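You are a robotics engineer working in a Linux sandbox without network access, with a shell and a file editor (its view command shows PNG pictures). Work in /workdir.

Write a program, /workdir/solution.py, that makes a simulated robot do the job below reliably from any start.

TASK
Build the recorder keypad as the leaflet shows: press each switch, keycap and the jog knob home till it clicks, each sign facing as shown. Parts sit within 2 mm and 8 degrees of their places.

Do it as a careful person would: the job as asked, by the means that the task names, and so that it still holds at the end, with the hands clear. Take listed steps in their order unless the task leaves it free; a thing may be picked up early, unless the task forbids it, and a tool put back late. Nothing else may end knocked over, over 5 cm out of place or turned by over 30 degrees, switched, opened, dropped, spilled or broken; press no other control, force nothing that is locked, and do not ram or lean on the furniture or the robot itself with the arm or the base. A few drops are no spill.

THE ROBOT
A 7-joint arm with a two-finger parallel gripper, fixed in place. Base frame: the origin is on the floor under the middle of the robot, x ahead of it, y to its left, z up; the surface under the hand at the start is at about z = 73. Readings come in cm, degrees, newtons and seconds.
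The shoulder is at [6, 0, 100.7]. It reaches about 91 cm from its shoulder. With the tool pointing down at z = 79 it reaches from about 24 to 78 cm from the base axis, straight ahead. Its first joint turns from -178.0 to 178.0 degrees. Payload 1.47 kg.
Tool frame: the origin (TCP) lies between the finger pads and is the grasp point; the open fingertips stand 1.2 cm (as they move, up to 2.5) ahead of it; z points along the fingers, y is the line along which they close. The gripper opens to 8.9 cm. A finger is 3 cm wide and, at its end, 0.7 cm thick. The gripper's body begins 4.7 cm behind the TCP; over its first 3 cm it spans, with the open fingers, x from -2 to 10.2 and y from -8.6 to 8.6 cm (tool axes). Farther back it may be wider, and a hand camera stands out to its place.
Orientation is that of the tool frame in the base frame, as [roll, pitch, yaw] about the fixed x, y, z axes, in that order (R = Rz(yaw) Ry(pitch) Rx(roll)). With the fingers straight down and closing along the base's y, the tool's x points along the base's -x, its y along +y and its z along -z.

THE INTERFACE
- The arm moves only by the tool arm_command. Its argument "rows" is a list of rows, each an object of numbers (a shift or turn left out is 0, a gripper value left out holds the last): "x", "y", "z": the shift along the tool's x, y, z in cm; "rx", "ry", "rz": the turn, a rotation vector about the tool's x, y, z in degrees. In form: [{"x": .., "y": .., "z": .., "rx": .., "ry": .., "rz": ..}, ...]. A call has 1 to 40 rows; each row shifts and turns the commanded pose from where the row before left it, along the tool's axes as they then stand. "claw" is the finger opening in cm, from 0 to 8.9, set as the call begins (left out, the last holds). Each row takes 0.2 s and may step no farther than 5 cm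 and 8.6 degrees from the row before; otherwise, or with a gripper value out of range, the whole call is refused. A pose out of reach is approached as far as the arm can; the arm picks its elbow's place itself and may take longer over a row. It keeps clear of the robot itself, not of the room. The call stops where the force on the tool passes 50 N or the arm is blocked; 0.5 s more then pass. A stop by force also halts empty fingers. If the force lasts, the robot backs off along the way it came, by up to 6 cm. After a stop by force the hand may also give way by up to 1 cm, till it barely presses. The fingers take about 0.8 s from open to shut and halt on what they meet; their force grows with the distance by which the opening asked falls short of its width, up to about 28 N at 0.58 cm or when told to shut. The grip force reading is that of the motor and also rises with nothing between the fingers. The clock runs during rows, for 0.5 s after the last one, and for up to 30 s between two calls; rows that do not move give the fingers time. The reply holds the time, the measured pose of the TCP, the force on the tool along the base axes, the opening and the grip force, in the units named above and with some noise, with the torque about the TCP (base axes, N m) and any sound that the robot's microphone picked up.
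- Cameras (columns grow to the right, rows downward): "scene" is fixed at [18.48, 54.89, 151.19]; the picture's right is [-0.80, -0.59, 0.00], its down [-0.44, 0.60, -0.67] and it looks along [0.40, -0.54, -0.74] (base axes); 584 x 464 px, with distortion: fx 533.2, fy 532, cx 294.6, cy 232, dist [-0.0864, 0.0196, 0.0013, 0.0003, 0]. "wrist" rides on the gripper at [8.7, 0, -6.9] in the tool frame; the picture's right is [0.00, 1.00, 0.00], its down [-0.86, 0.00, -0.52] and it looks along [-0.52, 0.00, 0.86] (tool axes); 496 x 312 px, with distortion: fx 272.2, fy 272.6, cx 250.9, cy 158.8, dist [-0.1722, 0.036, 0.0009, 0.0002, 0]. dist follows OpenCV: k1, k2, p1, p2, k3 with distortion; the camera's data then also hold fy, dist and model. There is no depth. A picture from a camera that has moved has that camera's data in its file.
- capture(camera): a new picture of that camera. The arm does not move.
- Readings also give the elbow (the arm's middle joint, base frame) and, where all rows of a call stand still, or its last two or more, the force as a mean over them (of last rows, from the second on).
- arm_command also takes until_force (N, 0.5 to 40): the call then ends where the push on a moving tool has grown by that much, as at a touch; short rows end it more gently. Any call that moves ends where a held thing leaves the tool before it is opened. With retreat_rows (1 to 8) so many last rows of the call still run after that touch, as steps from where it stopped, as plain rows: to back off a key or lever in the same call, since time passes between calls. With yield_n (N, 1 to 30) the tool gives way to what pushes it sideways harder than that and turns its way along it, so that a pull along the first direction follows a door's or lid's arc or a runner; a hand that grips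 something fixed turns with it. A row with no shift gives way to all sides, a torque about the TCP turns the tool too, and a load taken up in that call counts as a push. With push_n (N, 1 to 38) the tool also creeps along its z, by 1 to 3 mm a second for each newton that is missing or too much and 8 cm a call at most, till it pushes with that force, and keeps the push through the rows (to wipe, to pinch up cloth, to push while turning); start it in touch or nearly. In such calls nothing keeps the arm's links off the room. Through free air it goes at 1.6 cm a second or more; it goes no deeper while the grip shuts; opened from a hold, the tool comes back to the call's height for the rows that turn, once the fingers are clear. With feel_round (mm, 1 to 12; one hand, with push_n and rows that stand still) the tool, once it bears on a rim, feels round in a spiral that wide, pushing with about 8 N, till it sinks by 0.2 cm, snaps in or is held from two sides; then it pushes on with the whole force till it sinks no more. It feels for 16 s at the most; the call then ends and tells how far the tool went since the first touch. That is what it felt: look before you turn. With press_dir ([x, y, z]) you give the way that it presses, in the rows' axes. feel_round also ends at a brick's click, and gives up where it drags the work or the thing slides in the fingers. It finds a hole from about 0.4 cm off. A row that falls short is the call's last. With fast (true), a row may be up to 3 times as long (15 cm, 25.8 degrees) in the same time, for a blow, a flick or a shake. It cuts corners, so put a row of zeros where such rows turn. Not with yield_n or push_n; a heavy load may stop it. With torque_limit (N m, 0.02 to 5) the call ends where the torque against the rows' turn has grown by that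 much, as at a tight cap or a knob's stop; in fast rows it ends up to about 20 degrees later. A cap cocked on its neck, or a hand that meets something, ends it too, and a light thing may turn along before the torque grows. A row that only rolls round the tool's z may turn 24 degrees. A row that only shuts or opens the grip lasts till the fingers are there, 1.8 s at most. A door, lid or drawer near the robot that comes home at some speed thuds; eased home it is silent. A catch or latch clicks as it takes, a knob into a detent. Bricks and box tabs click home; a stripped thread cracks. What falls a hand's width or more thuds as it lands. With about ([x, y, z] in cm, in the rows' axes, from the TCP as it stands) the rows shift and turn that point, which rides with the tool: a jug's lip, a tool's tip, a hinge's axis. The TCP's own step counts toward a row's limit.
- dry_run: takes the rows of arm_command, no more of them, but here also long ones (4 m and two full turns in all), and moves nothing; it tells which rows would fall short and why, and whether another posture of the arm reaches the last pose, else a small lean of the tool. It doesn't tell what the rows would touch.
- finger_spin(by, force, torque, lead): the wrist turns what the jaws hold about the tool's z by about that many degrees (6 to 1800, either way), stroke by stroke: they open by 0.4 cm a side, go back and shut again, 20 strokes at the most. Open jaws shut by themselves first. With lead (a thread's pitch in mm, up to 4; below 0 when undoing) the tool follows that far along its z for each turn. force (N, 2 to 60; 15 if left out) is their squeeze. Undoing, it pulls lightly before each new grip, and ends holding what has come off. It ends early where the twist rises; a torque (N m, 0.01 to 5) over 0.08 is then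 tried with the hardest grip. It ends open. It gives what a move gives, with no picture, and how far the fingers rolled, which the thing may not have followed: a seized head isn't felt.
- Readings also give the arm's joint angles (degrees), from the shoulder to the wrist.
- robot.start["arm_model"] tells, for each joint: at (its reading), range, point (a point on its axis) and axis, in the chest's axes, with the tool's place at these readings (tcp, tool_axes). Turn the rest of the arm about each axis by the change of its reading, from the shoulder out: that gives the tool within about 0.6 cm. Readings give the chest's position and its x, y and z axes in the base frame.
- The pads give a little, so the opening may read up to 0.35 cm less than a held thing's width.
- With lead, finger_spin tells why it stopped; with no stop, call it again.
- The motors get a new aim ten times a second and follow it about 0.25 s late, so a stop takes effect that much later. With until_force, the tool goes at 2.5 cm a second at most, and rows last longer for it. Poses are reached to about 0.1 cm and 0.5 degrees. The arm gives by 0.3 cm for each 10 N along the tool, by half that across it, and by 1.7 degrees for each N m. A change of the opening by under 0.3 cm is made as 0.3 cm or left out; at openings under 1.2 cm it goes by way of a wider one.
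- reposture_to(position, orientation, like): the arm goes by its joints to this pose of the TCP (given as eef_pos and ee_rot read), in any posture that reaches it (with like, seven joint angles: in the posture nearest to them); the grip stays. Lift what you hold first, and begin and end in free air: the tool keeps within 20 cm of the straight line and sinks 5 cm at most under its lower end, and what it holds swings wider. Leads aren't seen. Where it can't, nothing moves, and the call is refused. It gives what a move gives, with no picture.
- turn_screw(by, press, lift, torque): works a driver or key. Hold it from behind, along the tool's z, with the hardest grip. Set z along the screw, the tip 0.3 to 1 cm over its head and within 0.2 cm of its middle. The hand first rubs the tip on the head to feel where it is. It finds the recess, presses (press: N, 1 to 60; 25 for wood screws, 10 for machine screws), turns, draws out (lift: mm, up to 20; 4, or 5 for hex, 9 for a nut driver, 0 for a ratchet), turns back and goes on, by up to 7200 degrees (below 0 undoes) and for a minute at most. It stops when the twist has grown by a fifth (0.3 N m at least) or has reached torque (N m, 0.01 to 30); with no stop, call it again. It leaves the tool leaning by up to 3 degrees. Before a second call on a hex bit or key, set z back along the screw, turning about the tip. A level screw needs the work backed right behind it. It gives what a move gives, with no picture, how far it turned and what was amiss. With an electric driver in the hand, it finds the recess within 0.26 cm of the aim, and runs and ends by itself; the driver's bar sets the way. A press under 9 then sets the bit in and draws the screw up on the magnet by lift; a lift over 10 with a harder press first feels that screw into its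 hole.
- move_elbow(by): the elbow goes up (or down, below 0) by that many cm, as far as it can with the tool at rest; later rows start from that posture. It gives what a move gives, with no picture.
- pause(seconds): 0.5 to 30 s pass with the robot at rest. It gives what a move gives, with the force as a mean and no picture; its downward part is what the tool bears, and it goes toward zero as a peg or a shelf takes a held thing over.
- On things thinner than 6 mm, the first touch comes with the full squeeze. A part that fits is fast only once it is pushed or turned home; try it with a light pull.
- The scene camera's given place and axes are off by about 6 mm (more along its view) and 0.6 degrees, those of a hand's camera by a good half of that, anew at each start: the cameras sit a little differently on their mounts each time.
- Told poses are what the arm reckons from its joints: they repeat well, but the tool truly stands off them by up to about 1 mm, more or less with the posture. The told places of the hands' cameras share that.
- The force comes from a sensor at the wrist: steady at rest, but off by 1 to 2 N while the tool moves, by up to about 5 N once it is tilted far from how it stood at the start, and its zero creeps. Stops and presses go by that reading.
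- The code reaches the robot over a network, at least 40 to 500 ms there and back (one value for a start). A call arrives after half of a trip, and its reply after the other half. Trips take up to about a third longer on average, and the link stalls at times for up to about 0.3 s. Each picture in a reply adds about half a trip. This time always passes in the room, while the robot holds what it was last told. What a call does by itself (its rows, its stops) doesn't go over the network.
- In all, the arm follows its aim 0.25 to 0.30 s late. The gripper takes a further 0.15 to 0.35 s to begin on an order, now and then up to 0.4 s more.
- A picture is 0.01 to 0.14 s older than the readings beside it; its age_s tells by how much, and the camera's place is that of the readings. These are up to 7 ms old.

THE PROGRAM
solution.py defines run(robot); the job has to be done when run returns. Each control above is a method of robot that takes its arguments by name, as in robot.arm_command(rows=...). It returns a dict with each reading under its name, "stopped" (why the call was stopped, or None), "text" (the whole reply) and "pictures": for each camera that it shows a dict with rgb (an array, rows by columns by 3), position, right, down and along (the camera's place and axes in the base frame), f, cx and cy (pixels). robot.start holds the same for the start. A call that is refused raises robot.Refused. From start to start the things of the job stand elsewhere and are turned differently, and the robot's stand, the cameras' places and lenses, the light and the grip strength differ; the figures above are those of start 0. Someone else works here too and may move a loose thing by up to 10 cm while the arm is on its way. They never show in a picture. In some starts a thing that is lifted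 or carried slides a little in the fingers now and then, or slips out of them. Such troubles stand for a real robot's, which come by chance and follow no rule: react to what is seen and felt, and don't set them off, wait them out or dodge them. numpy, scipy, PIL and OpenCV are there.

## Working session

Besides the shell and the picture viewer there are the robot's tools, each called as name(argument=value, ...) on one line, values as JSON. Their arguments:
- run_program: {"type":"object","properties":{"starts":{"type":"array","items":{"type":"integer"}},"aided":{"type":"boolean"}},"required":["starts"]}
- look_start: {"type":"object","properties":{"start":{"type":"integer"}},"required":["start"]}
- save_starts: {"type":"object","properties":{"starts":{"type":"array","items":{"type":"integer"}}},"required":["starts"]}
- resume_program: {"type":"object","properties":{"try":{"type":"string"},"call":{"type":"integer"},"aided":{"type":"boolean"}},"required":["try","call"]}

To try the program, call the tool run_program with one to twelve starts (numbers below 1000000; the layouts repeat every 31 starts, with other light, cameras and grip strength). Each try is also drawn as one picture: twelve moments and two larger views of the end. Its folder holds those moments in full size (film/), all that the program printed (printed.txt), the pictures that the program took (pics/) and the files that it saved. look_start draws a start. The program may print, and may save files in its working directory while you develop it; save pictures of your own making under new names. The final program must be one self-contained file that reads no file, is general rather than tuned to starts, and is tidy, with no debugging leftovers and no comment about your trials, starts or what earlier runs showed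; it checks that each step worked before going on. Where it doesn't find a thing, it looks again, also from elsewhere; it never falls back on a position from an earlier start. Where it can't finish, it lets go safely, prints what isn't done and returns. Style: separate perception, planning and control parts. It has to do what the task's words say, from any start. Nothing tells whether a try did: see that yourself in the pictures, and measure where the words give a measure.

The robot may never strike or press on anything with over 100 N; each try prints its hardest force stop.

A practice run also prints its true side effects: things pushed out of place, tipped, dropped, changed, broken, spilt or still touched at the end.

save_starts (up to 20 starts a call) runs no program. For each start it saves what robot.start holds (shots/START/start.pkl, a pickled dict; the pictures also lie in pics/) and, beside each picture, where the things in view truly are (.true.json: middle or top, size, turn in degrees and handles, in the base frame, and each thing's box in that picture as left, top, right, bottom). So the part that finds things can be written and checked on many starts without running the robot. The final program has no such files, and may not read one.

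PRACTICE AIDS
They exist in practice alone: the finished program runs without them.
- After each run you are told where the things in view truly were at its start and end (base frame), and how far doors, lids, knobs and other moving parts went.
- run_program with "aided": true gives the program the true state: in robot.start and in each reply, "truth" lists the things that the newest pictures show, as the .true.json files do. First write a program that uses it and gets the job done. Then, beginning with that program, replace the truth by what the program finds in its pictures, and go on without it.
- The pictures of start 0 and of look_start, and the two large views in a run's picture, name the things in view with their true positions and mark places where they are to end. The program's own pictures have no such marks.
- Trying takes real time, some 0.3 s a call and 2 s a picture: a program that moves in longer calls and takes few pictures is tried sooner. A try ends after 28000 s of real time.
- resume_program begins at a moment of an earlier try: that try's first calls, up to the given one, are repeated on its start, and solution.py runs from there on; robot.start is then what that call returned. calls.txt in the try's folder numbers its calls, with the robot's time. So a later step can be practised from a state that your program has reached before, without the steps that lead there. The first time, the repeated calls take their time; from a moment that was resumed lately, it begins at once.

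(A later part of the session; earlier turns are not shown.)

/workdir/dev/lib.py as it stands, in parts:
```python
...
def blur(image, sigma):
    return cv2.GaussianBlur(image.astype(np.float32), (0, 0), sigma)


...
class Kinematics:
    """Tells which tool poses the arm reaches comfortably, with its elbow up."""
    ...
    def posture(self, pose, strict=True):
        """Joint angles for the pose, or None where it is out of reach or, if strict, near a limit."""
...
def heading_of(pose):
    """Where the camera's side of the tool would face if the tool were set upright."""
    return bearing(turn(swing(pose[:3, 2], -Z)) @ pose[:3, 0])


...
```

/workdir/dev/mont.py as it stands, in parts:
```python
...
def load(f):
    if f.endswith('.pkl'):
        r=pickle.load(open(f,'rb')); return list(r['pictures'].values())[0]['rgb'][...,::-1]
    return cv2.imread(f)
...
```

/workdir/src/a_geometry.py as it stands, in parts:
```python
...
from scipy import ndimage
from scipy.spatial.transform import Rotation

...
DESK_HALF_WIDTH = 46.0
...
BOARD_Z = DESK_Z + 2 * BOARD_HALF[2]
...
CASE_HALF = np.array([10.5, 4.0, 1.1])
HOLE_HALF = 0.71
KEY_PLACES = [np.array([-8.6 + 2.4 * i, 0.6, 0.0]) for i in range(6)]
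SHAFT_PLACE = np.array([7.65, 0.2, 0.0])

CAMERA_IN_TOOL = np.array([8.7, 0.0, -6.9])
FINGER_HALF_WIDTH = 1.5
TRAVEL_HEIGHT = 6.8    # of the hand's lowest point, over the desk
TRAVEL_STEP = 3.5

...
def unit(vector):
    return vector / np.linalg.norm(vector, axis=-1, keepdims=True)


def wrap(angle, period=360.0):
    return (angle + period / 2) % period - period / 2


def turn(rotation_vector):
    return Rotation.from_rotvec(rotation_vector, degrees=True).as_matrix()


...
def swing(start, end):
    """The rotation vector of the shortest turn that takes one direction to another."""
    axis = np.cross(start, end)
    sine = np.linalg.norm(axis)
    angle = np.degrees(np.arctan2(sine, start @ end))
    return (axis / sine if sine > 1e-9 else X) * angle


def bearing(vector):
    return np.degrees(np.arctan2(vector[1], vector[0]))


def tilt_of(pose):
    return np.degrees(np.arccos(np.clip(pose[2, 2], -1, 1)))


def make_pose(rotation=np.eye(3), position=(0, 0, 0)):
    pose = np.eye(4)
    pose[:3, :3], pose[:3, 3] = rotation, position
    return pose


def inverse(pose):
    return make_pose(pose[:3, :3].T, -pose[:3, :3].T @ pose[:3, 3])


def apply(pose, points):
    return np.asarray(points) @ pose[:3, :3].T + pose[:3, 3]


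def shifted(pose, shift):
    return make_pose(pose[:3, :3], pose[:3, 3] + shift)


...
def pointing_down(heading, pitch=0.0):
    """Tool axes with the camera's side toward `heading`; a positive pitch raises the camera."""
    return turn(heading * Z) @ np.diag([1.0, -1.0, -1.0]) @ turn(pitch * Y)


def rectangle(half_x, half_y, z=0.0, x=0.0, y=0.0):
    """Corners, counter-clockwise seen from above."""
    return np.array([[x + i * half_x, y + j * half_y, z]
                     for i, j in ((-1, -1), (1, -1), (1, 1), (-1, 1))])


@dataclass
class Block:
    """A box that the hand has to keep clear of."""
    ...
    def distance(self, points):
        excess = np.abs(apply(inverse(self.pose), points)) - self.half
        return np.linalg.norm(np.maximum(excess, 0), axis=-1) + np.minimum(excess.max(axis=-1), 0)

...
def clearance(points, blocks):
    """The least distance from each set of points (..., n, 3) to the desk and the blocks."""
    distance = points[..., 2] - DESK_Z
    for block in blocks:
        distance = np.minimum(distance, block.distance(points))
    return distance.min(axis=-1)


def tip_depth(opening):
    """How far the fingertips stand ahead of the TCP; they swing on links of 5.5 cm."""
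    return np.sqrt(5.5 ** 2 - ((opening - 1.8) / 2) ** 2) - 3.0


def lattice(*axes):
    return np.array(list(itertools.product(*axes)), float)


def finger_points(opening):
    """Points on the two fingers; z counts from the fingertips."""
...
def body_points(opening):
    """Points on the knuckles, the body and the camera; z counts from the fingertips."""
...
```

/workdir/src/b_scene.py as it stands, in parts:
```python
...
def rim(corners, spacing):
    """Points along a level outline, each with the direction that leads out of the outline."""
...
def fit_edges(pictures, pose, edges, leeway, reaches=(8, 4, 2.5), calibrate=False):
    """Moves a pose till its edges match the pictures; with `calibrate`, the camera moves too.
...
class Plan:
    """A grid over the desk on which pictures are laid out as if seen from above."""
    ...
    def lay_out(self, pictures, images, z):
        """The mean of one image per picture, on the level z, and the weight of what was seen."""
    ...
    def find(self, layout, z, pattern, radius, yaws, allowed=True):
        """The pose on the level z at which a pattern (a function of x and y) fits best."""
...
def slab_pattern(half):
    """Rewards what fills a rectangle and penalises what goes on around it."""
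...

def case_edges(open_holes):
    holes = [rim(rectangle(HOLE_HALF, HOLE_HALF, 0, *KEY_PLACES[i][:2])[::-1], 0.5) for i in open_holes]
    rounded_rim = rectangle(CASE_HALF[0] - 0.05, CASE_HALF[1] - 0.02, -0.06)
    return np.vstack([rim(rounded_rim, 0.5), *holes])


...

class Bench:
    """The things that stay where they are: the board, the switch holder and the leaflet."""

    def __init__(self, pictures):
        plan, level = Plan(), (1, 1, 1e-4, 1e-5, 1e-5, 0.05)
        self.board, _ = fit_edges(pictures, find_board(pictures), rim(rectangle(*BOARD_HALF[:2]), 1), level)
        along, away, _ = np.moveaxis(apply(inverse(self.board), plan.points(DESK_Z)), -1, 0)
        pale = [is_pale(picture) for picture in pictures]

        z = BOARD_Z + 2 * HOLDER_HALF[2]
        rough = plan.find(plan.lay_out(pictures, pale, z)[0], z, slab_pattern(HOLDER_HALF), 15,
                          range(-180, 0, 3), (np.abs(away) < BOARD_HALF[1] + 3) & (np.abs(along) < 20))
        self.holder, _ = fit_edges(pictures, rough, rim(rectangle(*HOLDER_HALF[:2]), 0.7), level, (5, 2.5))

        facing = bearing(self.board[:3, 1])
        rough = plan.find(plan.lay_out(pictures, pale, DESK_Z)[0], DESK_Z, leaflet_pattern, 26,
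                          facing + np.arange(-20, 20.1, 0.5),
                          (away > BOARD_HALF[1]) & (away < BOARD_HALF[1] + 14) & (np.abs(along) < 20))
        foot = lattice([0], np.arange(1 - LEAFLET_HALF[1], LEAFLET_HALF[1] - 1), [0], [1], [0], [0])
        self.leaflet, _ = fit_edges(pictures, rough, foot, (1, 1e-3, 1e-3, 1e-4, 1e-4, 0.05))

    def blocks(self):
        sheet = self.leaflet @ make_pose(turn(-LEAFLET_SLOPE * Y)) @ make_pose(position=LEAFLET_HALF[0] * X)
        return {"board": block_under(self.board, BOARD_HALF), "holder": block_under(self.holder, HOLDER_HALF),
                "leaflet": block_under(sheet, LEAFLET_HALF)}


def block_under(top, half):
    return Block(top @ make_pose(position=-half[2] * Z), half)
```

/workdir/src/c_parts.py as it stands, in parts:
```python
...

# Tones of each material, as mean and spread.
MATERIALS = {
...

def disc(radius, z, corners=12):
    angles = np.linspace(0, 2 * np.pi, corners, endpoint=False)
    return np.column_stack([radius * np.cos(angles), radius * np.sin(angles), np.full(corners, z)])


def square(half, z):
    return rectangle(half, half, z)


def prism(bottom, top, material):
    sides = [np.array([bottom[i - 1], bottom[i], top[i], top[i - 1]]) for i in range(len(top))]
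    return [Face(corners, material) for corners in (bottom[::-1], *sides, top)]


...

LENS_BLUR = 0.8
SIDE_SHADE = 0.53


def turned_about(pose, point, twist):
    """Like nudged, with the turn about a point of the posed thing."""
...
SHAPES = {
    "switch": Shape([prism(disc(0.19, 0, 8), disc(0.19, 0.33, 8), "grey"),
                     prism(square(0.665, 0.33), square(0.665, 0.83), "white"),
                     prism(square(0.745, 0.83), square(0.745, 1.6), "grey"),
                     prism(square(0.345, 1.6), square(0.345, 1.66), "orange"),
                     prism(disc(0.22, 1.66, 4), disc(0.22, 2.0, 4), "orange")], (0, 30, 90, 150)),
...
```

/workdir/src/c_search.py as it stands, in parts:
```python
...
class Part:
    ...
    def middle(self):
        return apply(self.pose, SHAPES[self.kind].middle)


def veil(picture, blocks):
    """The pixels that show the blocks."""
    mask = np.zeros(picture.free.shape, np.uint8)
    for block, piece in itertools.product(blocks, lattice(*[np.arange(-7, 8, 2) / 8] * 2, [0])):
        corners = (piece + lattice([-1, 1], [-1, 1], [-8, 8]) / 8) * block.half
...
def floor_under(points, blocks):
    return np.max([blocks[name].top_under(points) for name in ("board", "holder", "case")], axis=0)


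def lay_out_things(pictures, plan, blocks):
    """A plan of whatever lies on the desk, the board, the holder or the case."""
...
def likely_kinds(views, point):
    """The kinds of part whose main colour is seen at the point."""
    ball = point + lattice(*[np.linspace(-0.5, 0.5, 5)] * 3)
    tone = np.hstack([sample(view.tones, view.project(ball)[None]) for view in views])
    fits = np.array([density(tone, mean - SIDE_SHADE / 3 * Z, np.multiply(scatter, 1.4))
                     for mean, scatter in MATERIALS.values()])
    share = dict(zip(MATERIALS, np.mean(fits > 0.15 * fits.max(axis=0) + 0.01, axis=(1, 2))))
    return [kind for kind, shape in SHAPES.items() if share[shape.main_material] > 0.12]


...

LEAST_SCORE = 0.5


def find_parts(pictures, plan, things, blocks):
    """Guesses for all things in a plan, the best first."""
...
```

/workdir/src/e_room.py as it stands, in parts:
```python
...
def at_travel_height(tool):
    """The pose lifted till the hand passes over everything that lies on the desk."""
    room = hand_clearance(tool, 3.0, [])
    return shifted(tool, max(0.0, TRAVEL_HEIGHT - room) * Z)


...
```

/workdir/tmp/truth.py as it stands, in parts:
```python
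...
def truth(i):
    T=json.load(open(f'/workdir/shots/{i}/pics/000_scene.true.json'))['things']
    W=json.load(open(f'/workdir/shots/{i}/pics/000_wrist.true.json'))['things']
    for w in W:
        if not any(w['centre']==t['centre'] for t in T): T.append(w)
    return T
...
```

View /workdir/tmp/m.png

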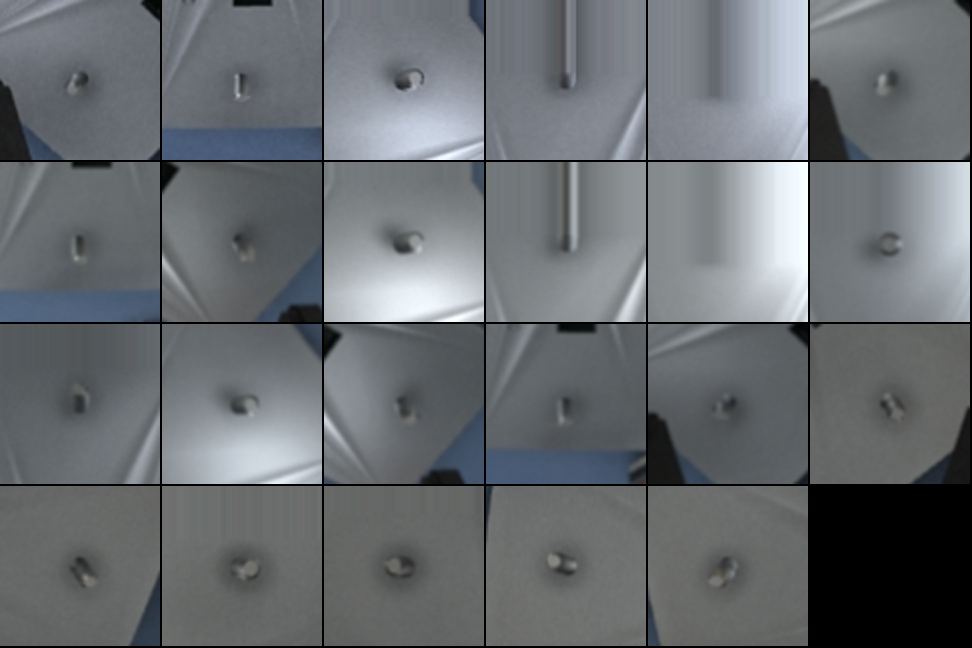

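```bash
cd /workdir && python - <<'E'
import re
# ---- constants: how the parts are gripped and fitted
s=open('src/a_geometry.py').read()
s=s.replace('''CAMERA_IN_TOOL =''','''# The leaflet's steps: the switches and then the caps from left to right, and the knob last.
CAPS = ("white", "blue", "black", "green", "yellow", "red")
STEPS = [*zip(["switch"] * 6, KEY_PLACES), *zip(CAPS, KEY_PLACES), ("knob", SHAFT_PLACE)]


@dataclass(frozen=True)
class Fit:
    """How a kind of part is gripped and goes into its place. Heights count from its foot."""
    width: float
    band: tuple      # the heights between which its sides can be gripped
    tip: float       # the height of the fingertips that put it in
    period: int      # it is the same when turned by this much
    home: float      # its foot over the case's top once it has clicked
    loose: float     # how much higher it sits before the click
    entry: float     # how much higher it stands when it misses its seat


FITS = {"switch": Fit(1.56, (0.8, 1.6), 0.97, 90, -0.8, 0.1, 0.46),
        "knob": Fit(4.2, (0.0, 1.5), 0.25, 30, 0.1, 0.1, 1.0),
        **{cap: Fit(1.8, (0.0, 1.1), 0.2, period, 0.8, 0.2, 0.4)
           for cap, period in zip(CAPS, (360, 360, 90, 360, 180, 90))}}

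CAMERA_IN_TOOL =''')
open('src/a_geometry.py','w').write(s)

s=open('src/b_scene.py').read()
a=s.index('def case_edges'); b=s.index('class Bench')
s=s[:a]+'''def case_edges(steps_done):
    """The rim of the case and, at each key, that of the hole, the switch or the cap."""
    outlines = [rectangle(CASE_HALF[0] - 0.05, CASE_HALF[1] - 0.02, -0.06)]
    stages = [square(HOLE_HALF, 0)[::-1], square(0.745, 0.8), square(0.86, 1.85)]
    for key, place in enumerate(KEY_PLACES):
        outlines.append(place + stages[(steps_done > key) + (steps_done > key + len(KEY_PLACES))])
    return np.vstack([rim(outline, 0.5) for outline in outlines])


def find_case(pictures, steps_done):
    """The middle of the case's top; its x points to the knob's end."""
    plan, z = Plan(), BOARD_Z + 2 * CASE_HALF[2]
    layout, _ = plan.lay_out(pictures, map(is_pale, pictures), z)

    def pattern(x, y):
        keys = np.any([np.maximum(np.abs(x - a), np.abs(y - b)) < 0.7 for a, b, _ in KEY_PLACES], axis=0)
        return slab_pattern(CASE_HALF)(x, y) - 0.25 * keys / keys.sum()

    rough = plan.find(layout, z, pattern, 14, range(0, 360, 4))
    pose, matches = fit_edges(pictures, rough, case_edges(steps_done), (1, 1, 0.5, 0.04, 0.04, 0.1))
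    return pose if matches >= 50 else None


'''+s[b:]
open('src/b_scene.py','w').write(s)

s=open('src/c_parts.py').read()
a=s.index('def disc'); b=s.index('def prism')
geo=s[a:b]; s=s[:a]+s[b:]
s=s.replace('LENS_BLUR = 0.8\nSIDE_SHADE = 0.53\n\n\n','')
s=s.replace('# Tones of each material','LENS_BLUR = 0.8      # in pixels\nSIDE_SHADE = 0.53    # how much darker in tone a side is than a top\nLEAST_SCORE = 0.5\n\n# Tones of each material')
open('src/c_parts.py','w').write(s)
s=open('src/a_geometry.py').read()
s=s.replace('@dataclass\nclass Block',geo+'@dataclass\nclass Block')
open('src/a_geometry.py','w').write(s)

s=open('src/c_search.py').read()
s=s.replace('LEAST_SCORE = 0.5\n\n\n','')
s=s.replace('''    return [kind for kind, shape in SHAPES.items() if share[shape.main_material] > 0.12]''','''    share["grey"] += share["white"]    # a switch on its head shows only its white base
    return [kind for kind, shape in SHAPES.items() if share[shape.main_material] > 0.12]''')
s=s.replace('''        return apply(self.pose, SHAPES[self.kind].middle)
''','''        return apply(self.pose, SHAPES[self.kind].middle)

    def blocks(self):
        fit, shape = FITS[self.kind], SHAPES[self.kind]
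        body, stem = np.array([[fit.width, fit.width, fit.band[1]], [0.5, 0.5, shape.height]]) / 2
        return [Block(self.pose @ make_pose(position=half[2] * Z), half) for half in (body, stem)]
''')
s=s.replace('@dataclass\nclass Part','@dataclass(eq=False)\nclass Part')
open('src/c_search.py','w').write(s)
E
cat > src/c_world.py <<'E'
class Scene:
    """What is known of the desk: the bench, the case, and the loose and the fitted parts."""

    def __init__(self, bench, case):
        self.bench, self.case = bench, case
        self.steps_done = 0
        self.loose = []
        self.mistaken = []                 # guesses that a close look did not bear out
        self.occupied = np.zeros((0, 2))   # places that were not seen to be bare

    def fixed(self):
        return dict(self.bench.blocks(), case=block_under(self.case, CASE_HALF))

    def seat(self, kind, place):
        return self.case @ make_pose(position=place + FITS[kind].home * Z)

    def fitted(self):
        return [Part(kind, self.seat(kind, place)) for kind, place in STEPS[:self.steps_done]]

    def shaft(self):
        return Block(self.case @ make_pose(position=SHAFT_PLACE + 0.55 * Z), np.array([0.3, 0.3, 0.55]))

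    def blocks(self):
        parts = self.loose + self.fitted()
        return [*self.fixed().values(), self.shaft(), *(block for part in parts for block in part.blocks())]

    def take_stock(self, pictures):
        """Finds the loose parts anew; each place and each cap goes to its best guess."""
        plan, fixed = Plan(), self.fixed()
        things = lay_out_things(pictures, plan, fixed)
        _, seen = plan.lay_out(pictures, [picture.free for picture in pictures], BOARD_Z)
        self.occupied = plan.xy[(blur(things, 1) > 0.6) | (seen == 0)]
        wanted = [kind for kind, _ in STEPS[self.steps_done:]]
        fitted, self.loose = self.fitted(), []
        for guess in find_parts(pictures, plan, things, fixed):
            rivals = [(part, 0.8 * SHAPES[part.kind].radius) for part in self.loose + fitted]
            rivals += [(part, 1.5) for part in self.mistaken if part.kind == guess.kind]
            taken = any(np.linalg.norm(part.middle - guess.middle) < reach for part, reach in rivals)
            is_shaft = guess.kind != "knob" and self.shaft().distance(guess.middle) < 0.6
            if guess.kind in wanted and not taken and not is_shaft:
                self.loose.append(guess)
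                if guess.kind != "switch":
                    wanted.remove(guess.kind)

    def follow_case(self, pictures):
        """Corrects the case's pose by close pictures; False if it is no longer about there."""
        pose, matches = fit_edges(pictures, self.case, case_edges(self.steps_done),
                                  (0.3, 0.3, 0.05, 0.004, 0.004, 0.03))
        if matches >= 16:
            self.case = pose
        return matches >= 16


E
cat > src/f_grasp.py <<'E'
@dataclass
class Transfer:
    """How a part is taken and where it is let go, as poses of the tool."""
    grasp: np.ndarray
    release: np.ndarray
    width: float
    opening: float


def finger_room(axes, tips, width, opening, blocks):
    """How clear the fingers stay while they close, for each place (n, 3) of the fingertips."""
    points = np.vstack([finger_points(width)[::2], finger_points(opening)]) @ axes.T
    return clearance(tips[:, None] + points, [block for block in blocks if block.distance(tips).min() < 5.5])


def tool_at(axes, tips, width):
    return make_pose(axes, tips - tip_depth(width) * axes[:, 2])


def is_usable(tool, opening, kinematics, blocks):
    """Whether the hand can come down to the pose."""
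    body = apply(tool, body_points(opening) + tip_depth(opening) * Z)
    return clearance(body, blocks) > 0.8 and all(
        kinematics.posture(pose) is not None for pose in (tool, at_travel_height(tool)))


def plan_fitting(part, seat, kinematics, blocks):
    """A square grasp from the part's top with which it goes straight into its seat, or None."""
    if not part.resting or tilt_of(part.pose) > 45:
        return None
    fit, options = FITS[part.kind], []
    for facing, spin in itertools.product((0, 180), range(0, 360, fit.period)):
        ends = part.pose, seat @ make_pose(turn(spin * Z), fit.loose * Z)
        axes = pointing_down(facing - spin)
        rolls = [wrap(bearing(end[:3, :3] @ axes[:, 0]) - kinematics.azimuth(end[:3, 3])) for end in ends]
        effort = (abs(rolls[0] - rolls[1]) + abs(rolls[0]) + abs(rolls[1])) / 600
        places = lattice([0, 0.3, -0.3, 0.6, -0.6], [0], [0, -0.12, -0.24])
        tips = fit.tip * Z + places @ axes.T
        for gap, gap_cost in FINGER_GAPS:
            opening = fit.width + 2 * gap
            room = np.minimum(*(finger_room(end[:3, :3] @ axes, apply(end, tips), fit.width, opening, blocks)
                                for end in ends))
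            cost = np.abs(places) @ [0.5, 0, 2.5] + 12 * np.maximum(0.2 - room, 0) + 99 * (room < LEAST_ROOM)
            tool = tool_at(axes, tips[cost.argmin()], fit.width)
            options.append((cost.min() + gap_cost + effort, Transfer(*(end @ tool for end in ends), fit.width, opening)))
    for cost, transfer in sorted(options, key=lambda option: option[0]):
        if cost < 99 and all(is_usable(tool, transfer.opening, kinematics, blocks)
                             for tool in (transfer.grasp, transfer.release)):
            return transfer
    return None


def gripped_points(kind):
    """Points that fill the piece of a part that the pads can bear on."""
    fit = FITS[kind]
    heights, across = np.linspace(*fit.band, 7), np.linspace(-fit.width / 2, fit.width / 2, 11)
    if kind == "knob":
        return np.vstack([disc(fit.width / 2, z, 72) for z in heights])
    return lattice(across, across, heights)


def ways_to_turn(part):
    """Tool axes for a grasp, each with a turn that leaves the part as upright as it was or more so.

    The cheapest come first; those that do not close on two flat sides are the last resort.
    """
    sides = [part.pose[:3, :3] @ turn(yaw * Z) @ X for yaw in range(0, 360, min(FITS[part.kind].period, 90))]
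    lines = [(line, [turn(tilt * line) @ part.pose[:3, 2] for tilt in (0, 28, -28, 90, -90)] + [Z], 0)
             for line in sides if abs(line[2]) < 0.65]
    lines += [(turn(yaw * Z) @ X, [Z], 6) for yaw in bearing(part.pose[:3, 2]) + np.arange(0, 360, 22.5)]
    ways = []
    for (line, ups, cost), pitch in itertools.product(lines, range(-30, 61, 10)):
        down = unit(line[2] * line - Z)
        axes = np.column_stack([np.cross(line, down), line, down]) @ turn(pitch * Y)
        for up in ups:
            tilt, *leans = np.degrees(np.arccos(np.clip([up @ part.pose[:3, 2], -axes[2, 2], -up @ axes[:, 2]], -1, 1)))
            if max(leans) < 63:
                to_do = np.interp(tilt, (0, 30, 50, 90, 180), (0, 0.4, 2.5, 3, 6)) + 2 * abs(up @ line)
                ways.append((cost + to_do + np.sum(np.square(leans)) / 3000, axes, turn(swing(up, Z))))
    return sorted(ways, key=lambda way: way[0])


def best_hold(part, axes, righting, blocks):
    """Where the fingertips best go, clear of all around and of the floor once the part is righted.

    Gives the cost, their place, the part's width and the opening.
    """
    gripped = apply(part.pose, gripped_points(part.kind))
    body = (gripped - gripped.mean(axis=0)) @ axes
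    whole = np.vstack([body, (apply(part.pose, SHAPES[part.kind].corners) - gripped.mean(axis=0)) @ axes])
    low, high = whole[:, 1].min(), whole[:, 1].max()
    places = lattice(np.arange(-1.4, 1.5, 0.2), [(low + high) / 2], np.arange(-0.6, 1.01, 0.08))
    on_pad = [(np.abs(side[:, 0] - places[:, :1]) < FINGER_HALF_WIDTH - 0.1) & (side[:, 2] < places[:, 2:])
              for side in (whole[whole[:, 1] < low + 0.03], whole[whole[:, 1] > high - 0.03])]
    share = np.minimum(*(side.mean(axis=1) for side in on_pad))
    up = righting[2] @ axes
    over_floor = places @ up + np.min(finger_points(high - low + 1) @ up) - np.min(whole @ up)
    kept = (share > 0.22) & (over_floor > 0.04)
    options = [(np.inf,) * 4]
    for gap, gap_cost in FINGER_GAPS if kept.any() else ():
        tips = gripped.mean(axis=0) + places[kept] @ axes.T
        room = finger_room(axes, tips, high - low, high - low + 2 * gap, blocks)
        cost = (gap_cost + 4 * np.maximum(0.7 - share[kept], 0) + 8 * np.maximum(0.2 - room, 0)
                + 0.1 * np.abs(places[kept, 0]) + np.where(room < LEAST_ROOM, np.inf, 0))
        options.append((cost.min(), tips[cost.argmin()], high - low, high - low + 2 * gap))
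    return min(options, key=lambda option: option[0])


def plan_staging(part, spot, kinematics, blocks):
    """A transfer to a free spot that turns the part toward upright on the way, or None."""
    least, best = np.inf, None
    for cost, axes, righting in ways_to_turn(part):
        if cost > least:
            break
        if kinematics.posture(tool_at(axes, part.middle, 2.0), strict=False) is None:
            continue
        hold_cost, tips, width, opening = best_hold(part, axes, righting, blocks)
        if cost + hold_cost >= least or not is_usable(tool_at(axes, tips, width), opening, kinematics, blocks):
            continue
        grasp = tool_at(axes, tips, width)
        foot = np.min((apply(part.pose, SHAPES[part.kind].corners) - part.middle) @ righting[2])
        side = np.copysign(1, wrap(heading_of(grasp) - kinematics.azimuth(part.middle)))
        for roll in side * np.array([45, -45, 20, 70, -70, 125, -125]):
            rotation = turn((kinematics.azimuth(spot) + roll - heading_of(make_pose(righting @ axes))) * Z) @ righting
            release = make_pose(rotation, spot - foot * Z) @ shifted(grasp, -part.middle)
            if is_usable(release, opening, kinematics, blocks):
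                least, best = cost + hold_cost, Transfer(grasp, release, width, opening)
                break
    return best


def free_spot(scene, near, kinematics):
    """A level, bare place within easy reach, on the way from `near` to the case."""
    fixed = scene.fixed()
    spots = np.array([kinematics.shoulder * (1, 1, 0) + turn(azimuth * Z) @ (reach, 0, BOARD_Z)
                      for reach in range(36, 57, 2) for azimuth in range(-45, 46, 3)])
    floors = floor_under(spots[:, None] + disc(4.0, 0), fixed)
    spots[:, 2] = floors[:, 0]
    room = np.min([fixed[name].distance(spots) for name in ("case", "holder", "leaflet")]
                  + [np.linalg.norm(spots - part.middle, axis=1) - 1.5 for part in scene.loose]
                  + [KDTree(scene.occupied).query(spots[:, :2])[0]], axis=0)
    along = np.abs(apply(inverse(scene.bench.board), spots)[:, 0])
    way = np.linalg.norm(spots - near, axis=1) + 2 * np.linalg.norm(spots - scene.case[:3, 3], axis=1)
    unfit = (np.ptp(floors, axis=1) > 0.1) | (along > DESK_HALF_WIDTH - 15)
    return spots[np.argmin(way + 30 * np.maximum(6.5 - room, 0) + 1000 * unfit)]


E
sed -i 's/^from scipy.spatial.transform import Rotation/from scipy.spatial import KDTree\nfrom scipy.spatial.transform import Rotation/' src/a_geometry.py
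sed -i 's/^TRAVEL_STEP = 3.5/TRAVEL_STEP = 3.5\nLEAST_ROOM = 0.09\nFINGER_GAPS = ((0.45, 0.0), (0.22, 0.7))    # beside a part as they come down, and what each choice costs/' src/a_geometry.py
printf '\n\n' >> src/e_room.py; tail -c 200 src/e_room.py | cat -A | tail -5
cat > tmp/p1.py <<'E'
import sys; sys.path[:0]=['/workdir/dev','/workdir/tmp']
from parts import *; from truth import truth
rng=np.random.default_rng(int(sys.argv[1]) if len(sys.argv)>1 else 0)
def scene_of(i):
    T=truth(i); ct=[t for t in T if 'case' in t['name']][0]; c=ct['centre']
    b=[c[0]+1,c[1]] if i not in (7,22) else [60,{7:7.3,22:12.3}[i]]
    B=Bench.__new__(Bench); B.board=make_pose(turn(-90*Z),[*b,73.8]); B.holder=make_pose(turn(-90*Z),[b[0]+8.5,b[1],75]); B.leaflet=make_pose(position=[b[0]+17.85,b[1],73])
    S=Scene(B,make_pose(turn(ct['yaw']*Z),[*c[:2],76]))
    for t in T:
        if not(t['name'] in('key switch','jog knob') or 'keycap' in t['name']): continue
        kind={'key switch':'switch','jog knob':'knob'}.get(t['name'],t['name'].split()[0]); sh=SHAPES[kind]; tl=t['tilt']; ce=np.array(t['centre'])
        rest=tl<3 or tl in(90,150) or kind=='switch'
        if rest: R=turn(t['yaw']*Z)@turn(tl*[X,Y,-X,-Y][rng.integers(4)])
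        else:
            d=apply(inverse(B.board),ce); out=np.sign(d[1])*X if abs(abs(d[1])-12)<abs(abs(d[0])-32) else -np.sign(d[0])*Y
            R=turn(tl*np.cross(Z,out))@turn(t['yaw']*Z)
        p=make_pose(R,ce-R@sh.middle)
        fl=73.0 if not rest else max(73.0,t['foot_top_z'][0])
        p[2,3]+=fl+(0.04 if tl or kind!='switch' else 0)-apply(p,sh.corners)[:,2].min()
        S.loose.append(Part(kind,p,rest))
    return S
if __name__=='__main__':
  nd=0;ns=0
  for i in range(31):
    S=scene_of(i); kin=Kinematics(pickle.load(open(f'shots/{i}/start.pkl','rb'))); s=f'{i}: '
    for kind,place in STEPS:
        p=[p for p in S.loose if p.kind==kind][0]; S.loose.remove(p); t0=time.time(); d=''
        for k in range(5):
            tr=plan_fitting(p,S.seat(kind,place),kin,S.blocks())
            if tr: break
            tr=plan_staging(p,free_spot(S,p.middle,kin),kin,S.blocks())
            if not tr: d+=f'T{tilt_of(p.pose):.0f} FAIL{p.middle}'; break
            q=tr.release@inverse(tr.grasp)@p.pose; ns+=1
            d+=f"T{tilt_of(p.pose):.0f}>{tilt_of(q):.0f}/l{180-tilt_of(tr.grasp):.0f}"+('n' if tr.opening-tr.width<.6 else '')+('B' if abs(tr.width-FITS[kind].width)>.02 else '')+' '
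            if kind!='switch' and tilt_of(q)<50:
                fl=apply(q,SHAPES[kind].corners)[:,2].min(); q=make_pose(turn(swing(q[:3,2],Z))@q[:3,:3],[*q[:2,3],fl])
            p=Part(kind,q,True)
        if d: s+=f'{kind[:3]}({d}{time.time()-t0:.0f}s) '
        S.steps_done+=1
    print(s)
  print(ns)
E
sh dev/build.sh; time python tmp/p1.py
```

```text
    return path$
$
$
$
$
0: swi(T0>0/l10 0s) swi(T90>90/l20B T90>28/l40 7s) 
1: swi(T0>0/l0 1s) whi(T32>28/l14 0s) kno(T21>0/l20 0s) 
2: swi(T0>0/l10 3s) gre(T0>0/l0 0s) 
3: swi(T0>0/l10 2s) swi(T150>150/l10 T150>90/l10 T90>28/l40 1s) swi(T0>0/l20 0s) whi(T0>0/l0 0s) 
4: swi(T90>28/l20 0s) swi(T0>0/l0 1s) swi(T90>90/l20 T90>28/l40 1s) swi(T90>28/l40 0s) 
5: swi(T90>28/l20 0s) swi(T0>0/l10 2s) red(T90>28/l0 0s) 
6: swi(T0>0/l10 0s) swi(T90>28/l40n 0s) swi(T0>0/l10 0s) yel(T23>28/l27 1s) kno(T15>0/l10 0s) 
7: swi(T0>0/l20 1s) swi(T90>90/l10 T90>28/l40 1s) swi(T0>0/l0 5s) whi(T0 FAIL[67.9   1.2  74.36]4s) 
8: red(T32>28/l1 0s) 
9: swi(T0>0/l10 0s) swi(T0>0/l10 4s) swi(T90>28/l0 0s) bla(T24>0/l15 0s) 
10: swi(T90>28/l10 1s) kno(T13>0/l10 0s) 
11: swi(T150>90/l10 T90>28/l40 0s) swi(T150>150/l10 T150>90/l10 T90>28/l40 1s) whi(T41>28/l14 0s) 
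12: swi(T90>28/l0 1s) whi(T0>0/l20 1s) blu(T90>28/l0 0s) 
13: swi(T0>0/l20 0s) swi(T0>0/l10 1s) swi(T90>28/l0 1s) whi(T23>0/l13 0s) yel(T0>0/l10 0s) 
14: swi(T0>0/l0 1s) swi(T0>0/l10 7s) 
15: swi(T0>0/l20 4s) swi(T0>0/l10 0s) swi(T0>0/l20 1s) whi(T31>28/l14 0s) yel(T0>0/l30 1s) 
16: swi(T0>0/l10 5s) 
17: swi(T30>0/l36n 1s) swi(T150>150/l20 T150>90/l10 T90>28/l40 0s) swi(T0>0/l10 1s) swi(T0>0/l10 3s) whi(T32>28/l15 0s) 
18: swi(T90>90/l20 T90>28/l40 1s) bla(T38>28/l17 1s) 
19: blu(T28>0/l15 1s) bla(T90>28/l0 0s) 
20: swi(T0>0/l10 0s) swi(T0>0/l10 1s) swi(T150>90/l20 T90>28/l40 0s) swi(T0>0/l20 6s) blu(T40>28/l21 0s) yel(T0>0/l20 1s) kno(T0>0/l10 1s) 
21: swi(T90>28/l10 1s) swi(T150>90/l60 T90>28/l40 0s) swi(T150>150/l20 T150>90/l10 T90>28/l40 1s) swi(T0>0/l10 2s) swi(T90>90/l10 T90>28/l40 0s) 
22: swi(T0>0/l20 1s) swi(T150>90/l10 T90>28/l40 0s) yel(T0>0/l10 1s) kno(T13>0/l10 0s) 
23: swi(T150>150/l20 T150>90/l10 T90>28/l40 1s) swi(T0>0/l10 1s) swi(T0>0/l10 1s) 
24: swi(T0>0/l10 1s) swi(T0>0/l0 1s) swi(T0>0/l20 1s) whi(T0>0/l20 1s) yel(T0>0/l10 1s) 
25: swi(T0>0/l0 2s) yel(T0>0/l10 0s) red(T36>28/l15 1s) 
26: swi(T90>28/l50 0s) yel(T0>0/l10 1s) 
27: swi(T0>0/l10 1s) swi(T0>0/l10 1s) swi(T0>0/l0 1s) 
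28: swi(T0>0/l10 0s) swi(T90>28/l10 0s) swi(T90>28/l40n 0s) swi(T90>28/l10 0s) swi(T0>0/l10 2s) gre(T38>28/l13 0s) 
29: swi(T0>0/l10 1s) swi(T0>0/l20 3s) yel(T0>0/l20 1s) 
30: swi(T90>90/l0B T90>28/l40 3s) bla(T30>0/l24 1s) 
124
real	2m12.888s
user	2m2.388s
sys	0m10.667s
```

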